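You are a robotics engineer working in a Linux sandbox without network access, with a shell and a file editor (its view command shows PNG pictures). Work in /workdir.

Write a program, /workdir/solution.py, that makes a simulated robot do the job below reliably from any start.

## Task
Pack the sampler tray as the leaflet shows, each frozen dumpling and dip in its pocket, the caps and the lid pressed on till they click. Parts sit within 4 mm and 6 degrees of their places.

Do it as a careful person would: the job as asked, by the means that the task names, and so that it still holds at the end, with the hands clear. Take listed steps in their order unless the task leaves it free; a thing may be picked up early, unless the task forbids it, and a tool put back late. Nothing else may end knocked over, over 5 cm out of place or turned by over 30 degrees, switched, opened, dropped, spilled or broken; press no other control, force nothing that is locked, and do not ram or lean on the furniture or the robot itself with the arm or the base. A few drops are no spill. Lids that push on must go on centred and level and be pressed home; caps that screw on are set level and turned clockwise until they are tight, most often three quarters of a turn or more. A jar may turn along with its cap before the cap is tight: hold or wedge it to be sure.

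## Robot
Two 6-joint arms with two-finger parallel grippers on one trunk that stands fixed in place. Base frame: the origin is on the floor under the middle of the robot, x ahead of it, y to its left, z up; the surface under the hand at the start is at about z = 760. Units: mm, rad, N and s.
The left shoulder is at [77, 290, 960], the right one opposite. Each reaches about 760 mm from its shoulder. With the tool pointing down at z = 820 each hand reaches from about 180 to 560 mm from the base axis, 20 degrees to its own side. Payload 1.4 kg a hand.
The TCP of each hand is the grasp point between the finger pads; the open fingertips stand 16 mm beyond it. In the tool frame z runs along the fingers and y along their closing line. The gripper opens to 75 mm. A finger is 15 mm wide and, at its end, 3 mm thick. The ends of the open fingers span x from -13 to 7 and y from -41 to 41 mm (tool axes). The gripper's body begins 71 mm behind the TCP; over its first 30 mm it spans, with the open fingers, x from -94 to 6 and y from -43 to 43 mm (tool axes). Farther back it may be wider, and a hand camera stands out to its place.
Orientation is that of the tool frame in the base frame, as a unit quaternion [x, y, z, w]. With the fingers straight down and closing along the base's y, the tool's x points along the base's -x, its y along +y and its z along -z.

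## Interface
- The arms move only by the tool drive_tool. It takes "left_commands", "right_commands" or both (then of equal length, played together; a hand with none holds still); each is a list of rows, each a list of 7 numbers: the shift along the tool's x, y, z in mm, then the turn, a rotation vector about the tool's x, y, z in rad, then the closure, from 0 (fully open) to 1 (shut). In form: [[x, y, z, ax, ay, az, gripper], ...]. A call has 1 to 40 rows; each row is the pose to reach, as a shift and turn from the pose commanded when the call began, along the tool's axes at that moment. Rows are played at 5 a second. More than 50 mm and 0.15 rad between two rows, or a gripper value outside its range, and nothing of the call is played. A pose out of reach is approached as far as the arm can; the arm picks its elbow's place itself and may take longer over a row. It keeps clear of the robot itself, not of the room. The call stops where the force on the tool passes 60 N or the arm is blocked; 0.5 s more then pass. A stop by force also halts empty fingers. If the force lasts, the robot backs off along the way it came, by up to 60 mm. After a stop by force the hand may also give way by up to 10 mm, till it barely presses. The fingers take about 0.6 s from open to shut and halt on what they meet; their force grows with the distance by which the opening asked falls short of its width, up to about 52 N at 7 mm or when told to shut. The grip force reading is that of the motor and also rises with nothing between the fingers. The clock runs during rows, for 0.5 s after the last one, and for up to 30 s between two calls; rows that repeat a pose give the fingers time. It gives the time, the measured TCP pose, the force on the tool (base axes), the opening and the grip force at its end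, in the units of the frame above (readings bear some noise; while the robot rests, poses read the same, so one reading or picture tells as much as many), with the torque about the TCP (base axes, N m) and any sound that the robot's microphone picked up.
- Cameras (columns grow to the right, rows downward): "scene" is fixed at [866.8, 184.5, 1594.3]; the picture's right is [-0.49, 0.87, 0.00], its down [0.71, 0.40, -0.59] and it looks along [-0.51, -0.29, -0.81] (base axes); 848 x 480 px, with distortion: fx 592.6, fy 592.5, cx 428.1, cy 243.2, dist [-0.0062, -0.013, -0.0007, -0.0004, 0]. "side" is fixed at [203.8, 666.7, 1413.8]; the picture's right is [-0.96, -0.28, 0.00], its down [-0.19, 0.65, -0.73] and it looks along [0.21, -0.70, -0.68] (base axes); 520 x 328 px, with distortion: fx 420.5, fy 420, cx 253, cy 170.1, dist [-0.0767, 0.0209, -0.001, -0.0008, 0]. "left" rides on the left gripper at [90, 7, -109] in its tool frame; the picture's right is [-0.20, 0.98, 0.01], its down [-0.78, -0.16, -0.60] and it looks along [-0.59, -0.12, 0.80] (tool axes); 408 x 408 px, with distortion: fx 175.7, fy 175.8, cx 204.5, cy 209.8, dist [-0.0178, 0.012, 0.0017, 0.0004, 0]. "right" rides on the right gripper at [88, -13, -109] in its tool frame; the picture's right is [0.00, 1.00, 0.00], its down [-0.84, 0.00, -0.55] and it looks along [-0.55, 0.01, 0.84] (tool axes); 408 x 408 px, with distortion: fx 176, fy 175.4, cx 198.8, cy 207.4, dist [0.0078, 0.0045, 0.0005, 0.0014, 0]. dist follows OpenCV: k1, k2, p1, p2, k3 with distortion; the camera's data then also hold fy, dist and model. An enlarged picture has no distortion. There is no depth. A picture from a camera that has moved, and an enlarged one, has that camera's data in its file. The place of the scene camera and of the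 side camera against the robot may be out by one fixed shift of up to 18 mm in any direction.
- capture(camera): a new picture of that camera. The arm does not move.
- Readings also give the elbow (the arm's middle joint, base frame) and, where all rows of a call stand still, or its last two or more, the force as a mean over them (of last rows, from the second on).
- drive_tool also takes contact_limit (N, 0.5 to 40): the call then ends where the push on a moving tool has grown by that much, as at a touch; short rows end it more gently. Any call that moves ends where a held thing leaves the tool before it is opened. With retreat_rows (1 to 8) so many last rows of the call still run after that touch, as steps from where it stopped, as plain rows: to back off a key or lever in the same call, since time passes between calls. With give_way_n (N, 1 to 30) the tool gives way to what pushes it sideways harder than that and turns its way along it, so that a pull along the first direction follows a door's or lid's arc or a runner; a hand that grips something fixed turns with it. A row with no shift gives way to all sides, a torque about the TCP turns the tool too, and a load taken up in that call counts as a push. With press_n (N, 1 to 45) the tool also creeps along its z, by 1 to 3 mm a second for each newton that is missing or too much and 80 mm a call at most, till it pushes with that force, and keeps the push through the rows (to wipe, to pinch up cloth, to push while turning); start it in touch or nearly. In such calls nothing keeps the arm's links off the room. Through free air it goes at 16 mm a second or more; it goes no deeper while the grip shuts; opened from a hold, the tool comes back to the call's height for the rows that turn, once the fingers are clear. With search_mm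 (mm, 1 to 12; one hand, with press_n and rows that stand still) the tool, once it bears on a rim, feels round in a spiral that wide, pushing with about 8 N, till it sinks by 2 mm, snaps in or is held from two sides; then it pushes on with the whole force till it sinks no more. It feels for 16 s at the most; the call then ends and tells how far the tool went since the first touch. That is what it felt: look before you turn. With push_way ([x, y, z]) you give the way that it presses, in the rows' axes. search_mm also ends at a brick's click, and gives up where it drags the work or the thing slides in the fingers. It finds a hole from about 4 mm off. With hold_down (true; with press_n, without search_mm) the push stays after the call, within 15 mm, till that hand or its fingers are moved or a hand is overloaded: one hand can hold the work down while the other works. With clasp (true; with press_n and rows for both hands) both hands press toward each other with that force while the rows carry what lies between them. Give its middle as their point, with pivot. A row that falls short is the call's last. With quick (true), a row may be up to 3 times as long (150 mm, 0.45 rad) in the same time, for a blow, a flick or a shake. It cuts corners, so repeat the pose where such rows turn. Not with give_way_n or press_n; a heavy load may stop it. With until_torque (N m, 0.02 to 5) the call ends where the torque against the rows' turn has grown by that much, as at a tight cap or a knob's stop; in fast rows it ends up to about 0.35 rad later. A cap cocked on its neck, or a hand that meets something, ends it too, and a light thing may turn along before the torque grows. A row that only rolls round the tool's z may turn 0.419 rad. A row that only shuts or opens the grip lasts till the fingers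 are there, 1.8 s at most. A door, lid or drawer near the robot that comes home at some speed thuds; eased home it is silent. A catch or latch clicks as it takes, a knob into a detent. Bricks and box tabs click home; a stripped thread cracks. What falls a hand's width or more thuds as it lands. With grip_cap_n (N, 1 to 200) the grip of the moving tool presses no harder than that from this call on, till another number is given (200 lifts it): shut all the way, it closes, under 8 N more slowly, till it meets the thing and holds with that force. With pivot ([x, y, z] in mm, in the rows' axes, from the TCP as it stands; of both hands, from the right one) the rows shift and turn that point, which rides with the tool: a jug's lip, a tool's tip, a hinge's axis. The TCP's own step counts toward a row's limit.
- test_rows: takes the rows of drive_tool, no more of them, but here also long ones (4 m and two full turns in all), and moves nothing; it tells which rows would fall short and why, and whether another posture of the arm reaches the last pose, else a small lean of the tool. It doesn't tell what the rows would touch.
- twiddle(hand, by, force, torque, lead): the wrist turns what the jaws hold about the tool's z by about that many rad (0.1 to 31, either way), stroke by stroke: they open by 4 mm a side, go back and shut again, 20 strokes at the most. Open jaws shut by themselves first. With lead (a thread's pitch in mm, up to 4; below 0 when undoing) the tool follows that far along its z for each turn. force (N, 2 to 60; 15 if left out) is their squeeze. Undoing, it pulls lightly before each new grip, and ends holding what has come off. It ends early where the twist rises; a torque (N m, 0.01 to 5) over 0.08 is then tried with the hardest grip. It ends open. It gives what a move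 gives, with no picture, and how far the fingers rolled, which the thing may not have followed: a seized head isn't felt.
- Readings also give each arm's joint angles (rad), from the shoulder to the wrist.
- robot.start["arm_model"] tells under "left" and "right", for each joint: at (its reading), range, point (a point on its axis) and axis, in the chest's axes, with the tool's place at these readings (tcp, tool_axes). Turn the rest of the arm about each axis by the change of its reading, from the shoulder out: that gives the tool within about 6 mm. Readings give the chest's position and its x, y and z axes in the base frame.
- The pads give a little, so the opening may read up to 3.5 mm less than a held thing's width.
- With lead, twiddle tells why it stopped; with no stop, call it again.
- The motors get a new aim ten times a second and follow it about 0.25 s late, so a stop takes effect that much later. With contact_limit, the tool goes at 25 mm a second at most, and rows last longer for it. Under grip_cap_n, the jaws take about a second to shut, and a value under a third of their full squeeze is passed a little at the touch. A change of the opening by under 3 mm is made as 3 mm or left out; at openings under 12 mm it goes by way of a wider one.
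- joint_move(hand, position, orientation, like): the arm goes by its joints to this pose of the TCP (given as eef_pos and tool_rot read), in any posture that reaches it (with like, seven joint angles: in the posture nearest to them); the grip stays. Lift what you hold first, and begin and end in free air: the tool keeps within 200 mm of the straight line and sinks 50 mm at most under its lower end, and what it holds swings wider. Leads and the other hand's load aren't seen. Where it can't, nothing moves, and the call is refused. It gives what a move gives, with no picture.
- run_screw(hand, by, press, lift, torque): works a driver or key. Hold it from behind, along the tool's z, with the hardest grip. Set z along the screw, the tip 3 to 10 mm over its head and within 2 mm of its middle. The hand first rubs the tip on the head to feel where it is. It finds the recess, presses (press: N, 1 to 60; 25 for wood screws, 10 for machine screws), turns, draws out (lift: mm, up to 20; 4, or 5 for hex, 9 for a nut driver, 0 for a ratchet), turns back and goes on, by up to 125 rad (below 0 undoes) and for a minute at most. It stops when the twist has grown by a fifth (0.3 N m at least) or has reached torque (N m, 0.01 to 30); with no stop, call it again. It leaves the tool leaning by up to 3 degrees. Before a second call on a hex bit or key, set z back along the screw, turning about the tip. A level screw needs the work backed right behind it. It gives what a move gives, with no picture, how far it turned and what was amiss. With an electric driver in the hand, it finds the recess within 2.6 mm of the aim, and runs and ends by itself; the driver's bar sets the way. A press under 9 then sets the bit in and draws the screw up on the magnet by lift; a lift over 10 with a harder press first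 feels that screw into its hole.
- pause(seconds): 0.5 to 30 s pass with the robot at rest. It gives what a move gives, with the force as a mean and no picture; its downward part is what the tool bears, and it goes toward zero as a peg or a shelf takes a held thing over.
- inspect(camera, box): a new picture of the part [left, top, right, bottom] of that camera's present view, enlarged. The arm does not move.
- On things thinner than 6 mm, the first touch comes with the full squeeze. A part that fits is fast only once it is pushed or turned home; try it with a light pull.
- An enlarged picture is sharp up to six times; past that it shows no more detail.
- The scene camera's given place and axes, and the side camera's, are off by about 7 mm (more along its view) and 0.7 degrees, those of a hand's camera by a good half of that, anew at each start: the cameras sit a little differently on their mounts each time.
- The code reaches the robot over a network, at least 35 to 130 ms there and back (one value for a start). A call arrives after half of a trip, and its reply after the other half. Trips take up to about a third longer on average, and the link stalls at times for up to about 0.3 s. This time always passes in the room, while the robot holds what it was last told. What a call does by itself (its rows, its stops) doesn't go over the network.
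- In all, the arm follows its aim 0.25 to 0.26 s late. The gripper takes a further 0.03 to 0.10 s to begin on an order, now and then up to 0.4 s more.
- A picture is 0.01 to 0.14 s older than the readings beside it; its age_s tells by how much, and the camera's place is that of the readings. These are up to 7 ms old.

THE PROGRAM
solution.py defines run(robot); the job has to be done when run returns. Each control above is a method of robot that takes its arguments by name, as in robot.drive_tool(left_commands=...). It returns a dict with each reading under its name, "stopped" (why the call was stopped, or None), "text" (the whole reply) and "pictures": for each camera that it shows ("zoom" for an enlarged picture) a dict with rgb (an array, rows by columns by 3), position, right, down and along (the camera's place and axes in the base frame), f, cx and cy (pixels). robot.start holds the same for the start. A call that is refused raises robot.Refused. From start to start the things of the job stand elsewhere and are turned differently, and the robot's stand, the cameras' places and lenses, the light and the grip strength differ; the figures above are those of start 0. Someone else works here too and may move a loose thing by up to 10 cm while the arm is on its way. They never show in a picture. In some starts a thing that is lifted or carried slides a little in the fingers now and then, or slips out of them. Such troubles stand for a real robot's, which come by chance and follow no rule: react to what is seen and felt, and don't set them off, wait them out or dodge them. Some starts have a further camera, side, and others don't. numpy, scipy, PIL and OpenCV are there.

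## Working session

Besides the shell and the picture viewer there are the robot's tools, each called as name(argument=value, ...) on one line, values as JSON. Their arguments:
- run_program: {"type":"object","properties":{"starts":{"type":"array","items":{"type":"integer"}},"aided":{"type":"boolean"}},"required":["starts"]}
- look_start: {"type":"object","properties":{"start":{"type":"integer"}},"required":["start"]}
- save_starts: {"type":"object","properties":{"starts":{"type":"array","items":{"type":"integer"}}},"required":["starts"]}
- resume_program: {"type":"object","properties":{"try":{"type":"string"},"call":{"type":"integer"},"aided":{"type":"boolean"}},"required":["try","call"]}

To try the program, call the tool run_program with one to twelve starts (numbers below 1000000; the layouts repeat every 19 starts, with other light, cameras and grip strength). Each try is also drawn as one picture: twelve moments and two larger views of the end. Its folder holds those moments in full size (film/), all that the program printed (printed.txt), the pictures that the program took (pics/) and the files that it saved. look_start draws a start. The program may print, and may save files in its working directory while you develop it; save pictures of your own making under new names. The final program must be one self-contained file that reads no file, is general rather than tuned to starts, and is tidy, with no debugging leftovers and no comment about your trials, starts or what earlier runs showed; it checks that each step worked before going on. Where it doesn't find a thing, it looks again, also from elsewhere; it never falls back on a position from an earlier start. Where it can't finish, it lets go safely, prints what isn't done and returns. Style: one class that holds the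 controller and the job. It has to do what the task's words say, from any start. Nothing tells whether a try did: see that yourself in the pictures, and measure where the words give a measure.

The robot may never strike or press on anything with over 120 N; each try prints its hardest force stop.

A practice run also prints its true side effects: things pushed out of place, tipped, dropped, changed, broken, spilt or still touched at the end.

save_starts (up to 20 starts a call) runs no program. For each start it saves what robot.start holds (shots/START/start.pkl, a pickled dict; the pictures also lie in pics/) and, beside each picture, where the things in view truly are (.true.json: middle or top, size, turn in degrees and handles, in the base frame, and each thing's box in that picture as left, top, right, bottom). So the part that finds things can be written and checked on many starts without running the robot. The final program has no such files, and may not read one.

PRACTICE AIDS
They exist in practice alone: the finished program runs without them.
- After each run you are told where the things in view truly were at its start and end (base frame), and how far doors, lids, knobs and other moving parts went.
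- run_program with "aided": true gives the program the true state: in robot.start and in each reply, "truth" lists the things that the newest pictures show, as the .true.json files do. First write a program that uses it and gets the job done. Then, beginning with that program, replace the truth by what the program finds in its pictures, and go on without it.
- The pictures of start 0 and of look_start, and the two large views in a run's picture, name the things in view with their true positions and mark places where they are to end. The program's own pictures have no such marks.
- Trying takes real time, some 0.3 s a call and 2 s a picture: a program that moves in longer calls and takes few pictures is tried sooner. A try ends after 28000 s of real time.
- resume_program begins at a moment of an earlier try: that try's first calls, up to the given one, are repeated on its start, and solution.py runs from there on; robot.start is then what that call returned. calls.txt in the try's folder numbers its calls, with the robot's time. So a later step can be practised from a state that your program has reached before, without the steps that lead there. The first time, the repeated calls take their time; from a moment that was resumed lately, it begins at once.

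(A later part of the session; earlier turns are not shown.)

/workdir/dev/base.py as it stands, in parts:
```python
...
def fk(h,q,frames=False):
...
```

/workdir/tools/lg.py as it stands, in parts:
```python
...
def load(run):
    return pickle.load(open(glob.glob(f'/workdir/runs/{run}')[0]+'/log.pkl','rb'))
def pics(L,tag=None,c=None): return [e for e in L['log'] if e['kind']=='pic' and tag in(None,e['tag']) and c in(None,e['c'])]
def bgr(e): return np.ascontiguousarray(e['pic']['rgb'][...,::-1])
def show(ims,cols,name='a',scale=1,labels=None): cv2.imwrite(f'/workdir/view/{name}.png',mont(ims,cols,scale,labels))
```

```bash
cd /workdir && cat tools/lg.py tools/mk.sh tools/trayfit.py tools/trayfit2.py tools/kinfit2.py dev/exp4.py
```

```text
import sys,pickle,glob;sys.path[:0]=['/workdir/dev','/workdir/tools']
from base import *
from mont import mont
np.set_printoptions(precision=2,suppress=True,linewidth=170)
def load(run):
    return pickle.load(open(glob.glob(f'/workdir/runs/{run}')[0]+'/log.pkl','rb'))
def pics(L,tag=None,c=None): return [e for e in L['log'] if e['kind']=='pic' and tag in(None,e['tag']) and c in(None,e['c'])]
def bgr(e): return np.ascontiguousarray(e['pic']['rgb'][...,::-1])
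def show(ims,cols,name='a',scale=1,labels=None): cv2.imwrite(f'/workdir/view/{name}.png',mont(ims,cols,scale,labels))
cd /workdir; cat dev/base.py dev/$1.py > solution.py
from lg import *
from scipy.optimize import least_squares
G0=dict(L=120.5,W=70,pl=27.7,pw=15,pr=8,x0=-84.7,dx=61.3,dy=43.7,rx=93.1,ry=31,rr=17.6,depth=6.5,ledge=7,OL=125.5,OW=75,H=12)
def rrect(a,b,r,step):
    P=[];N=[]
    for k,(sx,sy) in enumerate([(1,1),(-1,1),(-1,-1),(1,-1)]):
        if r>0:
            for t in (np.arange(step[2])+.5)/step[2]*np.pi/2+k*np.pi/2:
                n=np.array([np.cos(t),np.sin(t)]);P.append(np.array([sx*(a-r),sy*(b-r)])+r*n);N.append(n)
    for s in(1,-1):
        for t in (np.arange(step[0])+.5)/max(step[0],1)*2-1: P.append([t*(a-r),s*b]);N.append([0,s])
        for t in (np.arange(step[1])+.5)/max(step[1],1)*2-1: P.append([s*a,t*(b-r)]);N.append([s,0])
    return np.array(P,float),np.array(N,float)
def model(g):
    X=[];N=[];K=[]
    def add(P,n,z,k): X.append(np.c_[P,np.full(len(P),z)]);N.append(np.c_[n,np.zeros(len(P))]);K.append(np.full(len(P),k))
    P,n=rrect(g['pl'],g['pw'],g['pr'],(6,3,2))
    for i in range(3):
        for j in(-1,0,1):
            c=[g['x0']+i*g['dx'],j*g['dy']];add(P+c,-n,0,0);add(P+c,-n,-g['depth'],1)
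    P,n=rrect(g['rr'],g['rr'],g['rr'],(0,0,6))
    for j in(-1,1): c=[g['rx'],j*g['ry']];add(P+c,-n,0,0);add(P+c,-n,-g['depth'],1)
    P,n=rrect(g['L'],g['W'],0,(30,18,0));add(P,n,0,0);add(P,n,-g['ledge'],1);add(P,n,0,2)
    P,n=rrect(g['OL'],g['OW'],0,(30,18,0));add(P,n,-g['ledge'],0);add(P,n,-g['H'],3)
    return np.vstack(X),np.vstack(N),np.concatenate(K)
def visible(M,p,T):
    X,N,K=M;d=T[:3,3]-X;s=(d*N).sum(1)/d[:,2]
    v=np.where(K==2,s<-.8,s>.12)
    uv=project(p,X,T);t=project(p,X+np.cross([0,0,1],N),T)-uv;n=np.c_[-t[:,1],t[:,0]];n/=np.linalg.norm(n,axis=1)[:,None]
    n*=np.sign(((project(p,X+N,T)-uv)*n).sum(1))[:,None]*np.where(K==0,-1,1)[:,None]
    band=np.abs(((project(p,X+[0,0,6],T)-uv)*n).sum(1))
    H,W=p['rgb'].shape[:2]
    v&=(uv.min(1)>3)&(uv[:,0]<W-4)&(uv[:,1]<H-4)&(band>2)&((X-T[:3,3])@T[:3,2]>20)
    return v,uv,n
def gray(p,s=.8): return cv2.GaussianBlur(p['rgb'].astype(np.float32).mean(2),(0,0),s)
def samp(I,uv): 
    u=uv.astype(np.float32);sh=u.shape[:-1];u=u.reshape(sh[0],-1,2)
    return cv2.remap(I,u[...,0],u[...,1],cv2.INTER_LINEAR,borderMode=cv2.BORDER_REPLICATE).reshape(sh+I.shape[2:])
def coarse(M,p,T):
    v,uv,n=visible(M,p,T);v&=M[2]<2;X=M[0][v];n=n[v]
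    I=np.log(gray(p,1.5)+8);gx=cv2.Sobel(I,-1,1,0)/8;gy=cv2.Sobel(I,-1,0,1)/8;m=np.hypot(gx,gy)+.03;Gm=np.dstack([gx/m,gy/m])
    best=(-9,)
    D=np.array([[i,j,0] for i in np.arange(-45,46,2) for j in np.arange(-45,46,2)])
    for a in np.radians(np.arange(-6,6.1,2)):
      for k in(.94,1,1.06):
        Y=X@Rz(a).T*k
        s=(samp(Gm,project(p,Y[None]+D[:,None],T))*n).sum(2).mean(1);i=s.argmax()
        if s[i]>best[0]: best=(s[i],project(p,Y+D[i],T))
    f=lambda x:T@pose(rv(x[:3]),x[3:])
    r=least_squares(lambda x:np.r_[(project(p,X,f(x))-best[1]).ravel()/30,x[:3]/.07,x[3:]/10],np.zeros(6))
    return f(r.x),best[0]
def edges(M,p,T,reach):
    v,uv,n=visible(M,p,T);uv=uv[v];n=n[v];I=gray(p,.7)
    s=np.arange(-reach-1,reach+1.01,.5);t=np.c_[-n[:,1],n[:,0]]
    pr=sum(samp(I,uv[:,None]+s[None,:,None]*n[:,None]+k*t[:,None]) for k in(-1.5,0,1.5))/3
    d=pr[:,2:]-pr[:,:-2];s=s[1:-1];rel=d/(pr[:,1:-1]+8)
    pk=(d[:,1:-1]>=d[:,2:])&(d[:,1:-1]>d[:,:-2]);sc=np.minimum(rel[:,1:-1],.25)*pk*np.exp(-.5*(s[1:-1]/reach)**2)
    i=sc.argmax(1)+1;a=np.arange(len(i));l,c,r=d[a,i-1],d[a,i],d[a,i+1]
    o=s[i]+.25*np.clip((r-l)/np.maximum(2*c-l-r,1e-6),-1,1);w=np.clip(sc.max(1)/.08,0,1)**2
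    return np.flatnonzero(v),uv+o[:,None]*n,n,w
def fine(M,p,T):
    for reach in(9,6,4,3,2,2):
        i,uv,n,w=edges(M,p,T,reach);f=lambda x:T@pose(rv(x[:3]),x[3:])
        r=least_squares(lambda x:np.r_[((project(p,M[0][i],f(x))-uv)*n).sum(1)*w,x[:3],x[3:]/100],np.zeros(6),loss='cauchy',f_scale=reach/5,x_scale=[.01]*3+[2]*3)
        T=f(r.x)
    e=((project(p,M[0][i],T)-uv)*n).sum(1)
    return T,((np.abs(e)<1)&(w>.3)).mean(),(i,uv,n,w)
if __name__=='__main__':
  for run in sys.argv[1:]:
    L=load(run);tr=[t for t in L['start']['truth'] if 'black' in t['name']][0]
    k=tr['size'][0]/251;g={a:b*k for a,b in G0.items()}
    W=pose(Rz(np.radians(tr['yaw'])),np.array(tr['centre'])+[0,0,6*k])
    P=[e for e in pics(L,'tray') if e['c'] in SIDE];M=model(g)
    for e in P:
        e['T'],s=coarse(M,e['pic'],inv(W)@campose(e['pic']));e['T'],e['in'],e['obs']=fine(M,e['pic'],e['T'])
    print([round(float(e['in']),2) for e in P])
    P=[e for e in P if e['in']>.5];keys=[a for a in g if a!='OL']
    for it in range(3):
        def res(e,x,X): i,uv,n,w=e['obs'];return ((project(e['pic'],X[i],e['T']@pose(rv(x[:3]),x[3:]))-uv)*n).sum(1)*w
        X=model(g)[0];dX=[model({**g,a:g[a]+.01})[0] for a in keys];A=0;b=0
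        for e in P:
            r=res(e,np.zeros(6),X);w=1/np.sqrt(1+(r/.4)**2)
            J=np.array([(res(e,d*1e-5,X)-r)/1e-5*w for d in np.eye(6)]).T;Jg=np.array([(res(e,np.zeros(6),d)-r)/.01*w for d in dX]).T
            Jg-=J@np.linalg.lstsq(J,Jg,rcond=None)[0];A=A+Jg.T@Jg;b=b+Jg.T@(r*w)
        for a,d in zip(keys,np.linalg.solve(A,b)): g[a]-=d
        M=model(g)
        for e in P: e['T'],e['in'],e['obs']=fine(M,e['pic'],e['T'])
    print({a:round(float(b/k),2) for a,b in g.items()});print([round(float(e['in']),2) for e in P])
    out=[]
    for e in P:
        h=e['c'];R=pose(Rot.from_quat(e['r'][h+'_tool_rot']).as_matrix(),e['r'][h+'_eef_pos']);C=campose(e['pic']);Tt=W@e['T']
        out.append(dict(h=h,q=np.delete(e['r'][h+'_joint angles'],2),tool=R,cam=C,true=Tt))
    pickle.dump(out,open(f'/workdir/runs/{run}/fit.pkl','wb'))
from trayfit import *
G1=dict(L=121.1,W=70.3,pl=27.7,pw=14.85,pr=8.85,x0=-85.05,dx=61.47,dy=43.9,rx=93.55,ry=31.2,rr=17.55,depth=6.5,ledge=7.3,OL=125.5,OW=74.8,H=11.7)
for run in sys.argv[1:]:
    L=load(run);tr=[t for t in L['start']['truth'] if 'black' in t['name']][0]
    k=tr['size'][0]/251;g={a:b*k for a,b in G1.items()}
    W=pose(Rz(np.radians(tr['yaw'])),np.array(tr['centre'])+[0,0,5.85*k])
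    P=[e for e in pics(L) if e['c'] in SIDE and e['tag'] in('tray','leaf')];M=model(g);out=[]
    for e in P:
        try: e['T'],s=coarse(M,e['pic'],inv(W)@campose(e['pic']));e['T'],e['in'],(i,uv,n,w)=fine(M,e['pic'],e['T'])
        except Exception as x: e['in']=0;continue
        f=lambda x:((project(e['pic'],M[0][i],e['T']@pose(rv(x[:3]),x[3:]))-uv)*n).sum(1)*w
        J=np.array([(f(d*1e-5)-f(d*0))/1e-5 for d in np.eye(6)]).T
        h=e['c'];R=pose(Rot.from_quat(e['r'][h+'_tool_rot']).as_matrix(),e['r'][h+'_eef_pos']);C=campose(e['pic'])
        if e['in']>.7: out.append(dict(h=h,q=np.delete(e['r'][h+'_joint angles'],2),tool=R,cam=C,rel=e['T'],W=W,k=k,info=J.T@J,tag=e['tag']))
    print(run,[round(float(e['in']),2) for e in P])
    pickle.dump(out,open(f'/workdir/runs/{run}/fit.pkl','wb'))
from lg import *
from scipy.optimize import least_squares
def grav(h,q):
    T,F=fk(h,q,True)
    ms=[(1,[0,0,132],1.4),(2,[130,0,50],1.0),(3,[0,0,-50],.45),(4,[0,0,-10],.4),(5,[0,0,-80],.6)]
    ax=[F[0][:3,2],F[1][:3,1],F[2][:3,1],F[3][:3,1],F[4][:3,0]*SIDE[h],F[5][:3,2]*SIDE[h]]
    return np.array([sum(m*9.81e-3*np.cross((F[l]@[*c,1])[:3]-F[j][:3,3],[0,0,-1])@ax[j] for l,c,m in ms if l>=j) for j in range(6)])
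def rd(r,h): return pose(Rot.from_quat(r[h+'_tool_rot']).as_matrix(),r[h+'_eef_pos'])
def prep(L):
    M={}
    for h in SIDE:
        S=[inv(rd(e['r'],h))@campose(e['pic']) for e in pics(L,c=h)]
        M[h]=pose(Rot.from_matrix([s[:3,:3] for s in S]).mean().as_matrix(),np.median([s[:3,3] for s in S],0))
        way=np.zeros(6);q0=np.delete(L['start'][h+'_joint angles'],2)
        for e in L['log']:
            if e['kind']=='move' and e['h']==h:
                q=np.delete(e['r'][h+'_joint angles'],2);way=np.clip(way+(q-q0)/.0025,-1,1);q0=q
            if e['kind']=='pic' and e['c']==h:
                e['qq']=ik(h,campose(e['pic'])@inv(M[h]));e['tau']=grav(h,e['qq']);e['way']=way
    return M
D2=np.radians
SG=np.r_[D2([.4]*3),[3]*3,D2([1,1,1,2.5,2.5,2.5]),D2([1e-3,.1,.15,1,1,1e-3]),D2([.2]*6),D2([1e-3,1e-3,1e-3,.2,.2,1e-3])]
def toolpose(h,e,x): return fk(h,e['qq']+x[6:12]+x[12:18]*e['tau']+x[18:24]*e['way']+x[24:30]*np.tanh(e['tau']/.05))
if __name__=='__main__':
  for run in sys.argv[1:]:
    D=pickle.load(open(f'/workdir/runs/{run}/fit.pkl','rb'));L=load(run);M=prep(L)
    for d in D:
        e=[e for e in pics(L,c=d['h']) if np.allclose(campose(e['pic']),d['cam'])][0];d.update(qq=e['qq'],tau=e['tau'],way=e['way'])
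        d['S']=np.linalg.cholesky(np.linalg.inv(np.linalg.inv(d['info'])*1.0+np.diag(np.r_[D2([.05]*3),[.3]*3]**2))).T
    sg=np.r_[SG,SG,.3,.3,.3,D2(.3),.002]
    def res(y,raw=False):
        X=y*sg;o=[]
        for d in D:
            x=X[:30] if d['h']=='left' else X[30:60];R=d['rel'].copy();R[:3,3]*=1+X[64]
            W=pose(d['W'][:3,:3]@Rz(X[63]),d['W'][:3,3]+X[60:63])
            T=toolpose(d['h'],d,x);m=M[d['h']]@pose(rv(x[:3]),M[d['h']][:3,:3].T@x[3:6]);E=inv(W@R)@T@m
            o.append(np.r_[(W@R@inv(m))[:3,3]-T[:3,3],np.degrees(logr(E[:3,:3]))] if raw else d['S']@np.r_[logr(E[:3,:3]),E[:3,3]])
        return np.array(o) if raw else np.r_[np.ravel(o),y]
    r=least_squares(res,np.zeros(65),max_nfev=5);X=r.x*sg;sd=np.sqrt(np.diag(np.linalg.inv(r.jac.T@r.jac)))*sg
    print(run,len(D),np.sqrt((res(r.x,True)**2).mean(0)),'chi',round(np.sqrt(2*r.cost/len(D)/6),2),X[60:63],np.degrees(X[63]).round(2),X[64].round(4),'sd mount',sd[3:6])
    for x in(X[:30],X[30:60]): print('   m',np.degrees(x[:3]).round(1),x[3:6].round(1),'o',np.degrees(x[6:12]).round(1),'g',np.degrees(x[13:17]),'b',np.degrees(x[18:24]),'t',np.degrees(x[27:29]))
    pickle.dump(dict(X=X,M=M,W=pose(D[0]['W'][:3,:3]@Rz(X[63]),D[0]['W'][:3,3]+X[60:63]),k=D[0]['k']*(1+X[64])),open(f'/workdir/runs/{run}/cal.pkl','wb'))
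def run(robot):
    b=Base(robot);rng=np.random.default_rng(int(robot.start['left_eef_pos'][0]*10))
    tr=b.thing('black')[0];c=np.array(tr['centre']);R=Rz(np.radians(tr['yaw']))
    C=np.array([c+R@np.array([i*125,j*75,0]) for i in np.linspace(-1,1,7) for j in np.linspace(-1,1,5)])
    D=np.array([t['centre'] for t in b.thing('frozen') if 'tray' not in t['name']]);dc=D.mean(0)
    park={h:tool((230,450*SIDE[h],1000),0.1*SIDE[h],.25) for h in SIDE}
    def go(h,T,g=None): b.drive(h,b.line(h,T,joint=True)+[T],g)
    try:
        for h in SIDE: go(h,park[h])
        for y0,y1 in((-720,-200),(-400,150),(-50,520)):
            b.zoom('scene',np.array([[x,y,770] for x in(230,680) for y in(y0,y1)]),0,'wide')
        b.zoom('scene',C,10,'tray')
        for h in SIDE:
            for T in(park[h],tool((320,130*SIDE[h],1010),0,.25)):
                go(h,T)
                b.box(h,[0,10,235,245],'wide');b.box(h,[173,10,408,245],'wide')
            b.box(h,[110,150,300,340],'tips')
            go(h,tool((400,130*SIDE[h],1000),-.2*SIDE[h],.85));b.box(h,[54,0,354,300],'leaf')
            b.box(h,[110,150,300,340],'tips')
            if h=='left':
                go(h,tool((min(dc[0]-20,450),dc[1],960),0,.15));b.zoom(h,D,25,'group')
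            n=0
            for it in range(20000):
                a=rng.uniform(-.4,1.1) if h=='left' else rng.uniform(-.9,.6)
                p=c+(dc-c)*a-[rng.uniform(0,200),0,0];p[2]=rng.uniform(860,940)
                if abs(a)<.4: p[2]-=25
                d=c-p;yaw=np.arctan2(d[1]-30*SIDE[h],d[0]+20)+rng.uniform(-.8,.8)
                T=tool(p,yaw,rng.uniform(-.1,.5),rng.uniform(-.3,.3))
                if p[0]<260 or not ok(h,T,0.1): continue
                uv=project(b.cam[h],C,T@b.mount[h]);v=(uv.min(1)>0)&(uv[:,0]<408)&(uv[:,1]<240)
                if v.mean()<.85: continue
                n+=1
                go(h,T,.6 if n>8 else 0);b.zoom(h,C,15,'tray')
                if n>8: b.box(h,[140,160,270,290],'tips')
                if n==10: break
            go(h,tool((320,130*SIDE[h],1010),0,.25),0);go(h,park[h])
    finally: b.save()
```

View /workdir/start0/pics/000_scene.png

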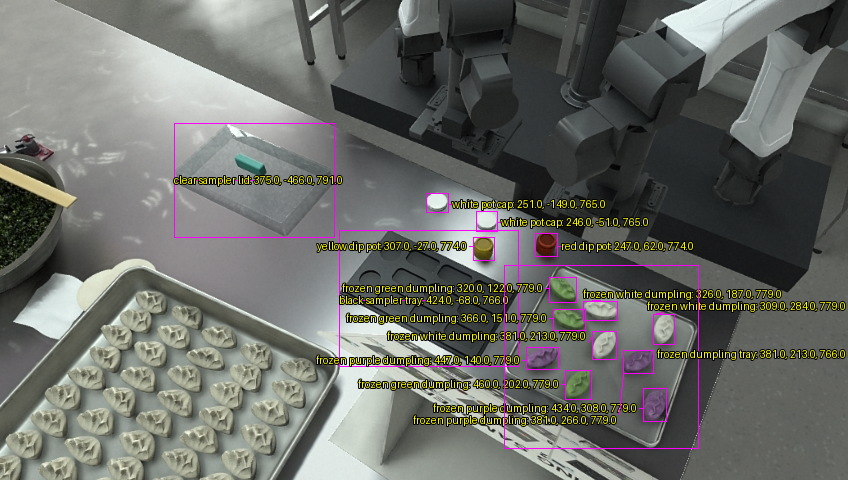

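View /workdir/leaflet_rect.png

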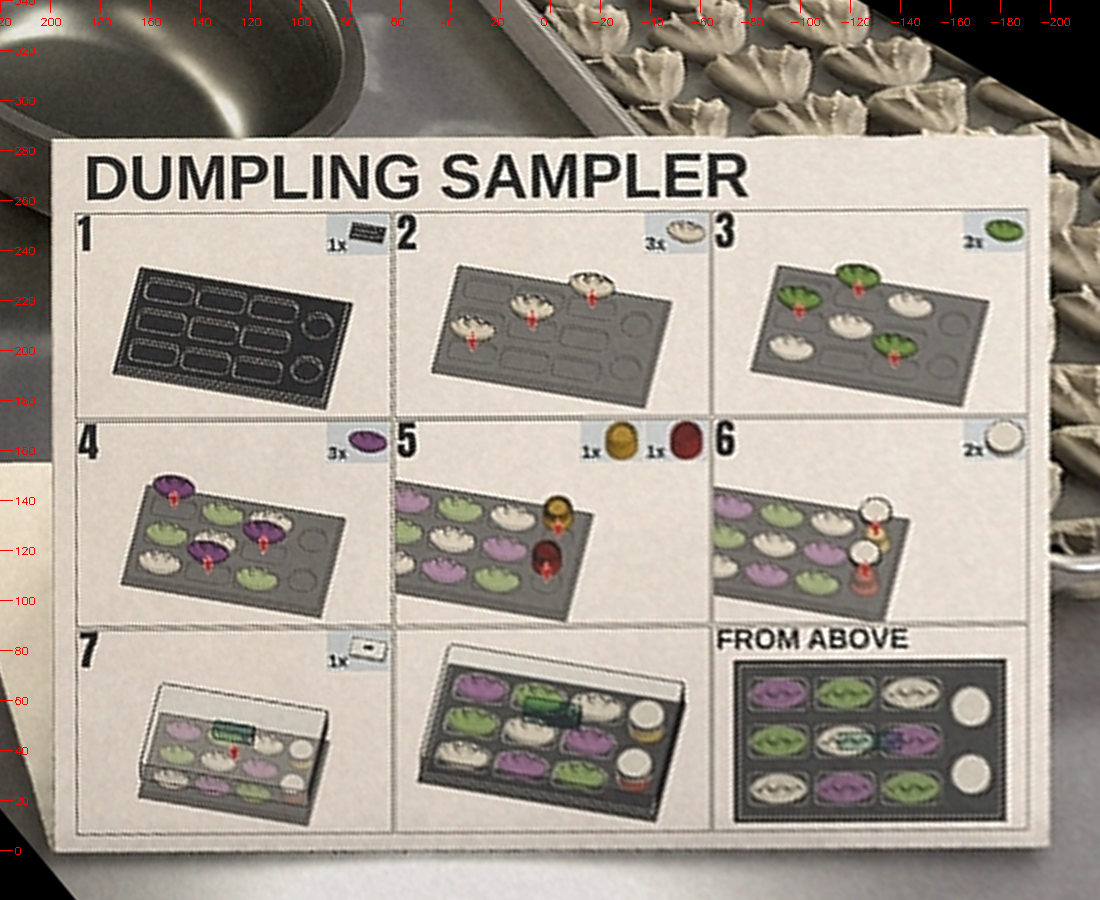

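```bash
cd /workdir && cat tools/mont.py tools/reach.py && cd tools && python -c "
from lg import *
L=load('006_start22')
P=pics(L)
print([(e['c'],e['tag'],e['pic']['rgb'].shape) for e in P])
show([bgr(e) for e in P if e['c']=='left'][:16],4,'a')
for t in L['start']['truth']:
    if 'tilt' in t: print(t)
"
```

```text
import sys, cv2, numpy as np
def mont(ims, cols, scale=1.0, labels=None):
    ims=[cv2.resize(i,None,fx=scale,fy=scale,interpolation=cv2.INTER_AREA if scale<1 else cv2.INTER_CUBIC) for i in ims]
    h=max(i.shape[0] for i in ims); w=max(i.shape[1] for i in ims)
    rows=(len(ims)+cols-1)//cols
    out=np.zeros((rows*h,cols*w,3),np.uint8)
    for k,i in enumerate(ims):
        r,c=divmod(k,cols)
        out[r*h:r*h+i.shape[0],c*w:c*w+i.shape[1]]=i
        if labels: cv2.putText(out,str(labels[k]),(c*w+3,r*h+14),0,0.45,(0,255,255),1)
    return out
if __name__=='__main__':
    o,cols,sc=sys.argv[1],int(sys.argv[2]),float(sys.argv[3])
    fs=sys.argv[4:]
    cv2.imwrite(o,mont([cv2.imread(f) for f in fs],cols,sc,[f[-28:] for f in fs]))
import sys,json;sys.path.insert(0,'dev')
from base import *
def truth(s):
    T={}
    for c in ('scene','left','right','side'):
        for t in json.load(open(f'shots/{s}/pics/000_{c}.true.json'))['things']:
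            if 'tilt' in t: T[(t['name'],tuple(t['centre']))]=t
    return list(T.values())
if __name__=='__main__':
  d=pickle.load(open('shots/0/start.pkl','rb'))
  for h in SIDE:
    q=np.delete(d['arm_model'][h]['at'],2);print(fk(h,q)[:3,3],d[h+'_eef_pos'],np.abs(ik(h,fk(h,q))-q).max())
  tilts=sorted([(p,l) for p in range(-10,41,5) for l in range(-30,31,5)],key=lambda t:np.hypot(t[0]*.6,t[1]))
  def feas(h,p,yaw,z=0):
    return {t for t in tilts for k in (0,1) if all(ok(h,tool((p[0],p[1],p[2]+dz),yaw+k*np.pi,*np.radians(t))) for dz in (0,40))}
  def best(S): 
    for t in tilts:
        if t in S: return t
  for s in range(19):
    T=truth(s);tr=T[[t['name'] for t in T].index('black sampler tray')];y=np.radians(tr['yaw']);k=tr['size'][0]/248
    P=[np.array(tr['centre'])+Rz(y)@np.array([a*k,b*k,12]) for a in(-86,-24,38) for b in(-45,0,45)]
    FP=[{h:feas(h,p,y) for h in SIDE} for p in P]
    D=[t for t in T if t['name'].endswith('dumpling')]
    FD=[{h:feas(h,t['centre'],np.radians(t['yaw'])) for h in SIDE} for t in D]
    f=lambda b:'--' if b is None else ('0' if b==(0,0) else '%d/%d'%b)
    print(s,'pock',' '.join(f(best(F['left']))+'|'+f(best(F['right'])) for F in FP))
    print('   dump',' '.join(f(best(F['left']))+'|'+f(best(F['right'])) for F in FD))
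    l=[t for t in T if 'lid' in t['name']][0]
    a=feas('right',np.array(l['centre'])+[0,0,20],np.radians(l['yaw']));b=feas('right',np.array(tr['centre'])+[0,0,50],y)
    print('   lid',best(a),best(b),best(a&b),'nolean',best({t for t in a if t[1]==0}),best({t for t in b if t[1]==0}))
[('scene', 'wide', (482, 848, 3)), ('scene', 'wide', (482, 848, 3)), ('scene', 'wide', (482, 848, 3)), ('scene', 'tray', (482, 848, 3)), ('left', 'wide', (408, 408, 3)), ('left', 'wide', (408, 408, 3)), ('left', 'wide', (408, 408, 3)), ('left', 'wide', (408, 408, 3)), ('left', 'tips', (408, 408, 3)), ('left', 'leaf', (408, 408, 3)), ('left', 'tips', (408, 408, 3)), ('left', 'group', (408, 408, 3)), ('left', 'tray', (408, 408, 3)), ('left', 'tray', (408, 408, 3)), ('left', 'tray', (408, 408, 3)), ('left', 'tray', (408, 408, 3)), ('left', 'tray', (408, 408, 3)), ('left', 'tray', (408, 408, 3)), ('left', 'tray', (408, 408, 3)), ('left', 'tray', (408, 408, 3)), ('left', 'tray', (408, 408, 3)), ('left', 'tips', (408, 408, 3)), ('left', 'tray', (408, 408, 3)), ('left', 'tips', (408, 408, 3)), ('right', 'wide', (408, 408, 3)), ('right', 'wide', (408, 408, 3)), ('right', 'wide', (408, 408, 3)), ('right', 'wide', (408, 408, 3)), ('right', 'tips', (408, 408, 3)), ('right', 'leaf', (408, 408, 3)), ('right', 'tips', (408, 408, 3)), ('right', 'tray', (408, 408, 3)), ('right', 'tray', (408, 408, 3)), ('right', 'tray', (408, 408, 3)), ('right', 'tray', (408, 408, 3)), ('right', 'tray', (408, 408, 3)), ('right', 'tray', (408, 408, 3)), ('right', 'tray', (408, 408, 3)), ('right', 'tray', (408, 408, 3)), ('right', 'tray', (408, 408, 3)), ('right', 'tips', (408, 408, 3)), ('right', 'tray', (408, 408, 3)), ('right', 'tips', (408, 408, 3))]
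{'name': 'black sampler tray', 'centre': [512.0, -104.0, 756.0], 'size': [250.0, 149.0, 12.0], 'yaw': -89.0, 'tilt': 0, 'foot_top_z': [750.0, 762.0]}
{'name': 'frozen white dumpling', 'centre': [337.0, 157.0, 769.0], 'size': [52.0, 27.0, 30.0], 'yaw': -7.0, 'tilt': 0, 'foot_top_z': [754.0, 784.0]}
{'name': 'frozen white dumpling', 'centre': [448.0, 249.0, 769.0], 'size': [52.0, 27.0, 30.0], 'yaw': 129.0, 'tilt': 0, 'foot_top_z': [754.0, 784.0]}
{'name': 'frozen white dumpling', 'centre': [401.0, 142.0, 769.0], 'size': [52.0, 27.0, 30.0], 'yaw': -84.0, 'tilt': 0, 'foot_top_z': [754.0, 784.0]}
{'name': 'frozen green dumpling', 'centre': [449.0, 158.0, 769.0], 'size': [52.0, 27.0, 30.0], 'yaw': 141.0, 'tilt': 0, 'foot_top_z': [754.0, 784.0]}
{'name': 'frozen green dumpling', 'centre': [351.0, 105.0, 769.0], 'size': [52.0, 27.0, 30.0], 'yaw': -129.0, 'tilt': 0, 'foot_top_z': [754.0, 784.0]}
{'name': 'frozen green dumpling', 'centre': [404.0, 75.0, 769.0], 'size': [52.0, 27.0, 30.0], 'yaw': -96.0, 'tilt': 0, 'foot_top_z': [754.0, 784.0]}
{'name': 'frozen purple dumpling', 'centre': [317.0, 234.0, 769.0], 'size': [52.0, 27.0, 30.0], 'yaw': -64.0, 'tilt': 0, 'foot_top_z': [754.0, 784.0]}
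{'name': 'frozen purple dumpling', 'centre': [403.0, 216.0, 769.0], 'size': [52.0, 27.0, 30.0], 'yaw': -51.0, 'tilt': 0, 'foot_top_z': [754.0, 784.0]}
{'name': 'frozen purple dumpling', 'centre': [454.0, 77.0, 769.0], 'size': [52.0, 27.0, 30.0], 'yaw': 91.0, 'tilt': 0, 'foot_top_z': [754.0, 784.0]}
{'name': 'red dip pot', 'centre': [441.0, -282.0, 764.0], 'size': [33.0, 33.0, 27.0], 'yaw': 160.0, 'tilt': 0, 'foot_top_z': [750.0, 777.0]}
{'name': 'yellow dip pot', 'centre': [390.0, -73.0, 764.0], 'size': [33.0, 33.0, 27.0], 'yaw': 91.0, 'tilt': 0, 'foot_top_z': [750.0, 777.0]}
{'name': 'white pot cap', 'centre': [337.0, -40.0, 755.0], 'size': [37.0, 37.0, 10.0], 'yaw': -96.0, 'tilt': 0, 'foot_top_z': [750.0, 760.0]}
{'name': 'white pot cap', 'centre': [346.0, -225.0, 755.0], 'size': [37.0, 37.0, 10.0], 'yaw': 145.0, 'tilt': 0, 'foot_top_z': [750.0, 760.0]}
{'name': 'clear sampler lid', 'centre': [435.0, -504.0, 781.0], 'size': [248.0, 147.0, 62.0], 'yaw': 72.0, 'tilt': 0, 'foot_top_z': [750.0, 812.0]}
{'name': 'frozen dumpling tray', 'centre': [402.0, 158.0, 755.0], 'size': [248.0, 199.0, 10.0], 'yaw': -85.0, 'tilt': 0, 'foot_top_z': [750.0, 760.0]}
```

View /workdir/view/a.png

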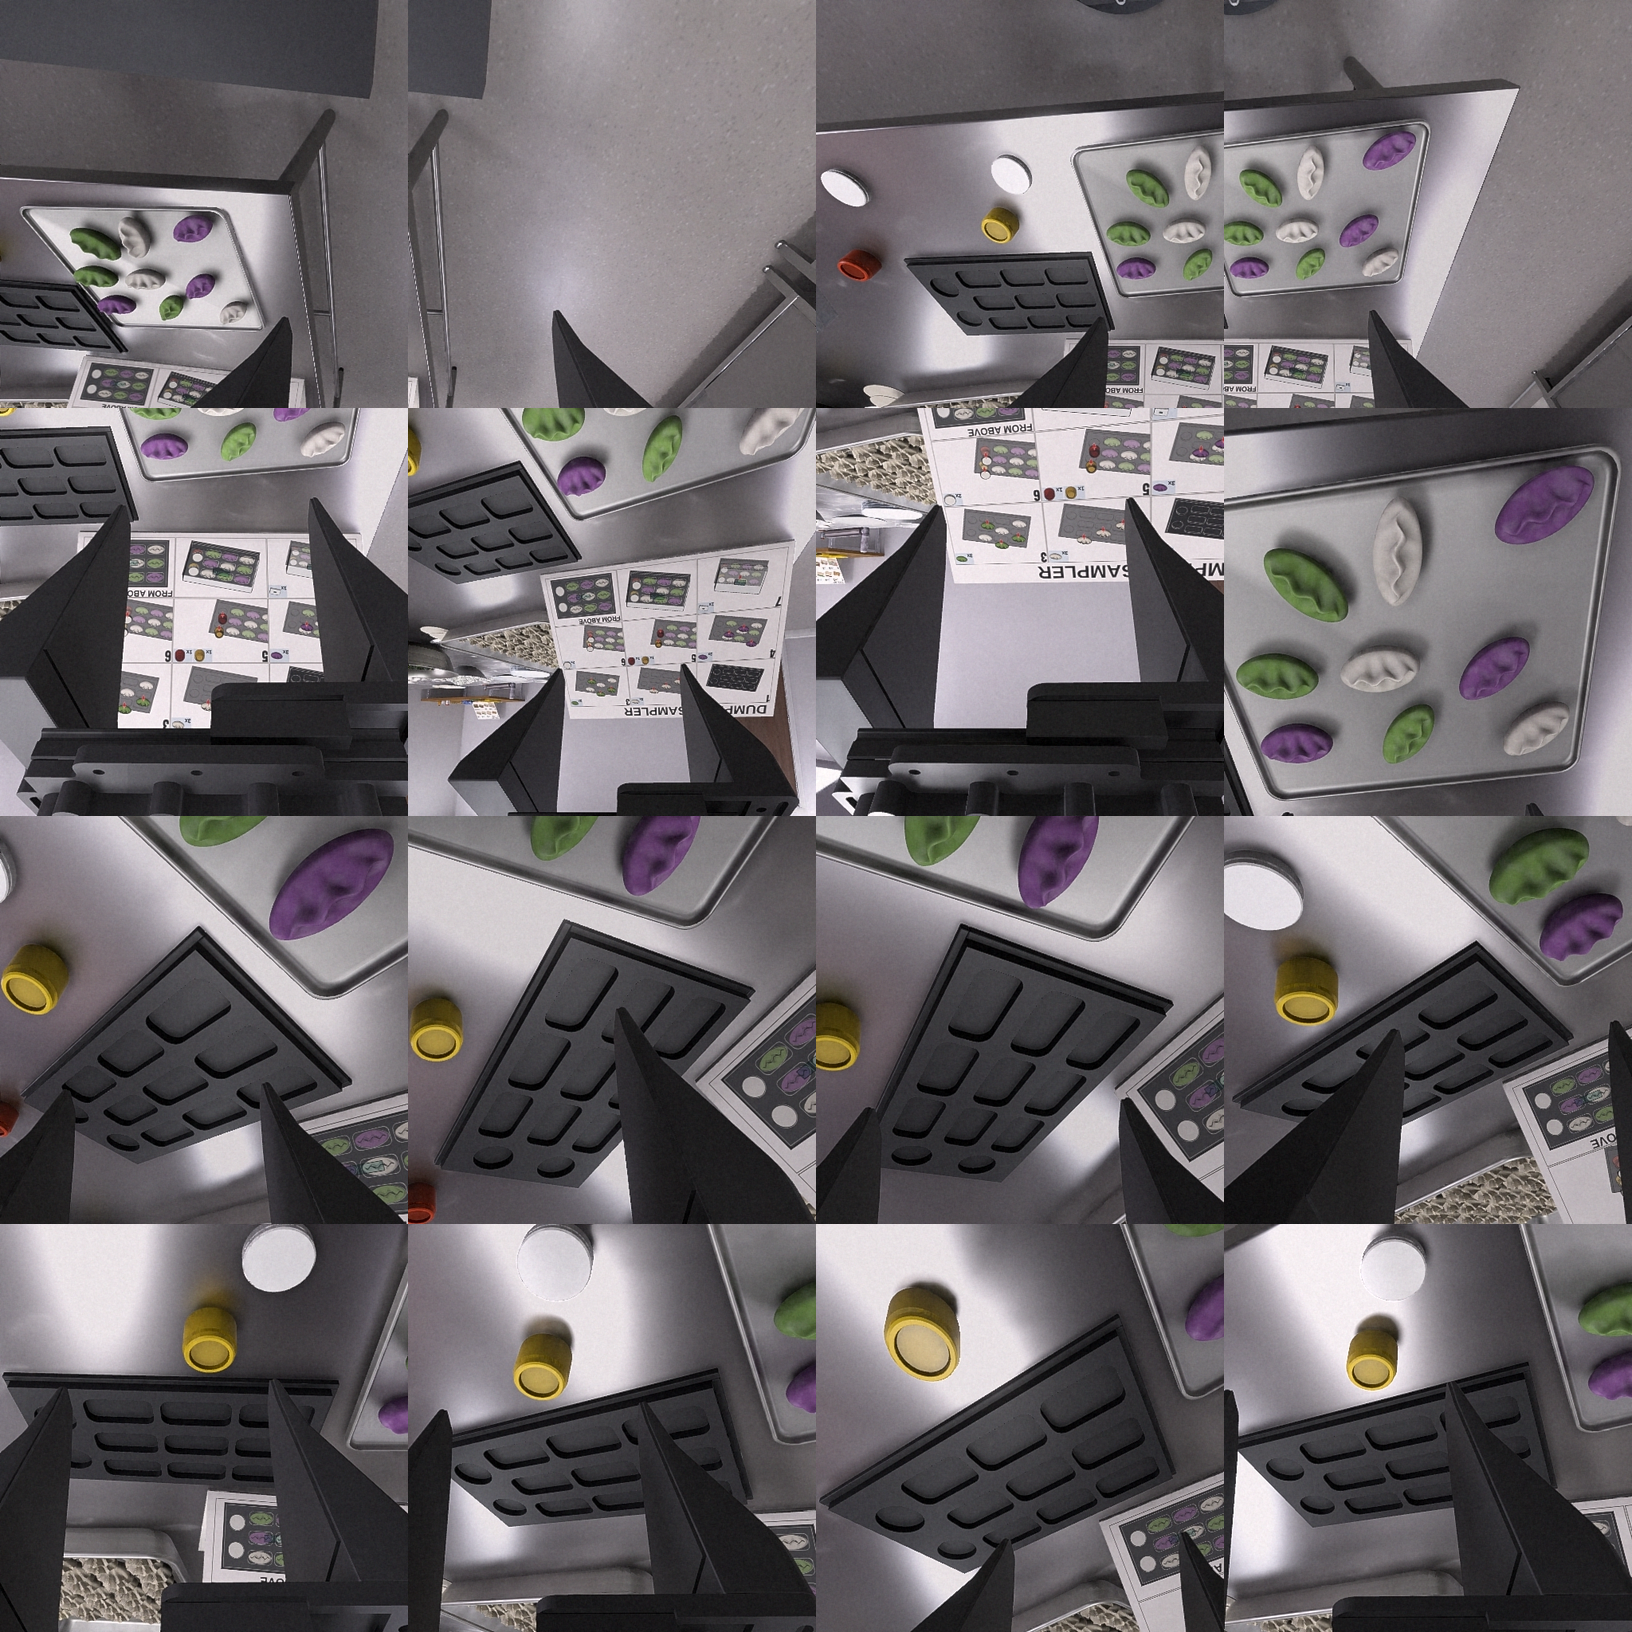

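```bash
cd /workdir/tools && python -c "
from lg import *
import glob
for f in sorted(glob.glob('/workdir/runs/006_start*')):
    L=load(f.split('/')[-1]);s=L['start']
    e=[]
    for m in L['log']:
        if m['kind']=='move':
            h=m['h'];q=np.delete(m['r'][h+'_joint angles'],2);e.append(fk(h,q)[:3,3]-m['r'][h+'_eef_pos'])
    print(f[-2:],s['chest position'],np.array(s['chest axes'])[0]*100,np.abs(e).max(0),s['left_eef_pos'],s['right_eef_pos'],list(s['pictures']))
m=[m for m in L['log'] if m['kind']=='move'][3]
print(m['r']['text'][:1500]);print(m['r'].keys())
p=pics(L)[6]['pic'];print({k:v for k,v in p.items() if k!='rgb'})
print({k:v for k,v in s['pictures']['left'].items() if k!='rgb'})
"
```

```text
20 [-0.1, 0.0, 960.0] [100.    -0.02   0.  ] [0.59 0.61 0.61] [278.7, 280.9, 983.4] [269.3, -44.6, 985.1] ['scene', 'right', 'left', 'side']
22 [-0.1, -0.0, 959.9] [100.     0.03   0.  ] [0.61 0.62 0.67] [308.0, 125.7, 965.8] [316.7, -116.3, 997.6] ['scene', 'right', 'left', 'side']
24 [0.1, -0.0, 960.0] [100.    -0.01   0.  ] [0.56 0.73 0.83] [301.7, 293.6, 973.6] [269.1, 24.9, 972.6] ['scene', 'right', 'left', 'side']
26 [0.0, 0.0, 960.0] [100.    -0.03   0.  ] [0.56 0.57 0.51] [263.1, 464.5, 975.6] [301.7, -130.5, 1003.7] ['scene', 'right', 'left', 'side']
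27 [0.0, -0.2, 960.1] [100.     0.02   0.  ] [0.52 0.78 0.76] [308.0, 128.9, 982.8] [299.1, -146.5, 981.8] ['scene', 'right', 'left', 'side']
28 [-0.1, 0.1, 960.1] [100.    -0.01   0.  ] [0.54 0.58 0.6 ] [295.0, 407.3, 964.8] [308.7, -246.1, 1021.0] ['scene', 'right', 'left', 'side']
29 [-0.0, -0.1, 960.0] [100.     0.04   0.  ] [0.51 0.65 0.89] [317.0, 341.3, 978.4] [270.8, -31.5, 979.9] ['scene', 'right', 'left', 'side']
31 [0.1, -0.1, 959.9] [100.     0.05   0.  ] [0.5  0.51 0.73] [291.9, 159.9, 980.2] [305.0, -135.0, 980.3] ['scene', 'right', 'left', 'side']
32 [-0.1, -0.1, 960.0] [100.    -0.01   0.  ] [0.51 0.7  0.58] [274.7, 190.4, 1025.1] [270.3, -24.2, 977.4] ['scene', 'right', 'left', 'side']
33 [-0.1, 0.0, 960.0] [100.   0.   0.] [0.34 0.39 0.45] [305.5, 378.1, 973.7] [304.0, -345.8, 976.8] ['scene', 'right', 'left', 'side']
34 [-0.0, -0.2, 960.0] [100.    -0.01   0.  ] [0.59 0.44 0.73] [268.1, 457.4, 969.5] [341.4, -198.2, 972.5] ['scene', 'right', 'left', 'side']
37 [0.0, 0.1, 960.0] [100.     0.05   0.  ] [0.48 0.58 0.74] [304.5, 135.0, 1019.2] [300.0, -144.6, 976.2] ['scene', 'right', 'left', 'side']
time_s: 10.1
left_eef_pos: [317.8, 132.9, 1010.9]
left_tool_rot: [0.001, 0.992, -0.004, 0.125]
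left_wrist_force: [-0.9, 0.7, -0.8]
left_ft_torque: [-0.02, 0.01, -0.03]
left_finger_gap: 75.0
left_grip_force: 0.0
left_joint angles: [0.567, 0.082, 0.0, 1.602, 1.241, 1.696, 0.552]
left_elbow: [94.7, 278.0, 1222.9]
right_eef_pos: [229.1, -450.1, 998.4]
right_tool_rot: [0.051, 0.992, -0.005, 0.118]
right_wrist_force: [0.7, 0.0, 1.8]
right_ft_torque: [0.01, 0.0, 0.01]
right_finger_gap: 75.0
right_grip_force: 0.1
right_joint angles: [-0.717, -0.213, 0.0, 1.923, 1.237, 1.435, -0.6]
right_elbow: [33.1, -277.0, 1218.1]
left joints allow a turn about the tool's z of: [2.793, -1.396]
chest position: [0.0, 0.1, 960.0]
chest axes: [[1.0, 0.0, 0.0], [0.0, 1.0, 0.0], [0.0, 0.0, 1.0]]
dict_keys(['stopped', 'text', 'time_s', 'left_eef_pos', 'left_tool_rot', 'left_wrist_force', 'left_ft_torque', 'left_finger_gap', 'left_grip_force', 'left_joint angles', 'left_elbow', 'right_eef_pos', 'right_tool_rot', 'right_wrist_force', 'right_ft_torque', 'right_finger_gap', 'right_grip_force', 'right_joint angles', 'right_elbow', "left joints allow a turn about the tool's z of", 'chest position', 'chest axes', 'truth'])
{'position': array([ 216.2,  146. , 1093.4]), 'right': array([ 0.04,  1.  , -0.02]), 'down': array([ 0.58, -0.01,  0.82]), 'along': array([ 0.82, -0.05, -0.58]), 'f': 279.3, 'cx': 374.7, 'cy': 357.5, 'age_s': 0.038}
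{'position': array([ 225.7,  148.4, 1124.1]), 'right': array([ 0.04,  1.  , -0.03]), 'down': array([ 0.76, -0.01,  0.65]), 'along': array([ 0.65, -0.05, -0.76]), 'f': 160.0, 'cx': 216.2, 'cy': 216.2, 'fy': 160.3, 'dist': array([-0.01,  0.01, -0.  , -0.  ,  0.  ]), 'model': 'radial', 'age_s': 0.035}
```

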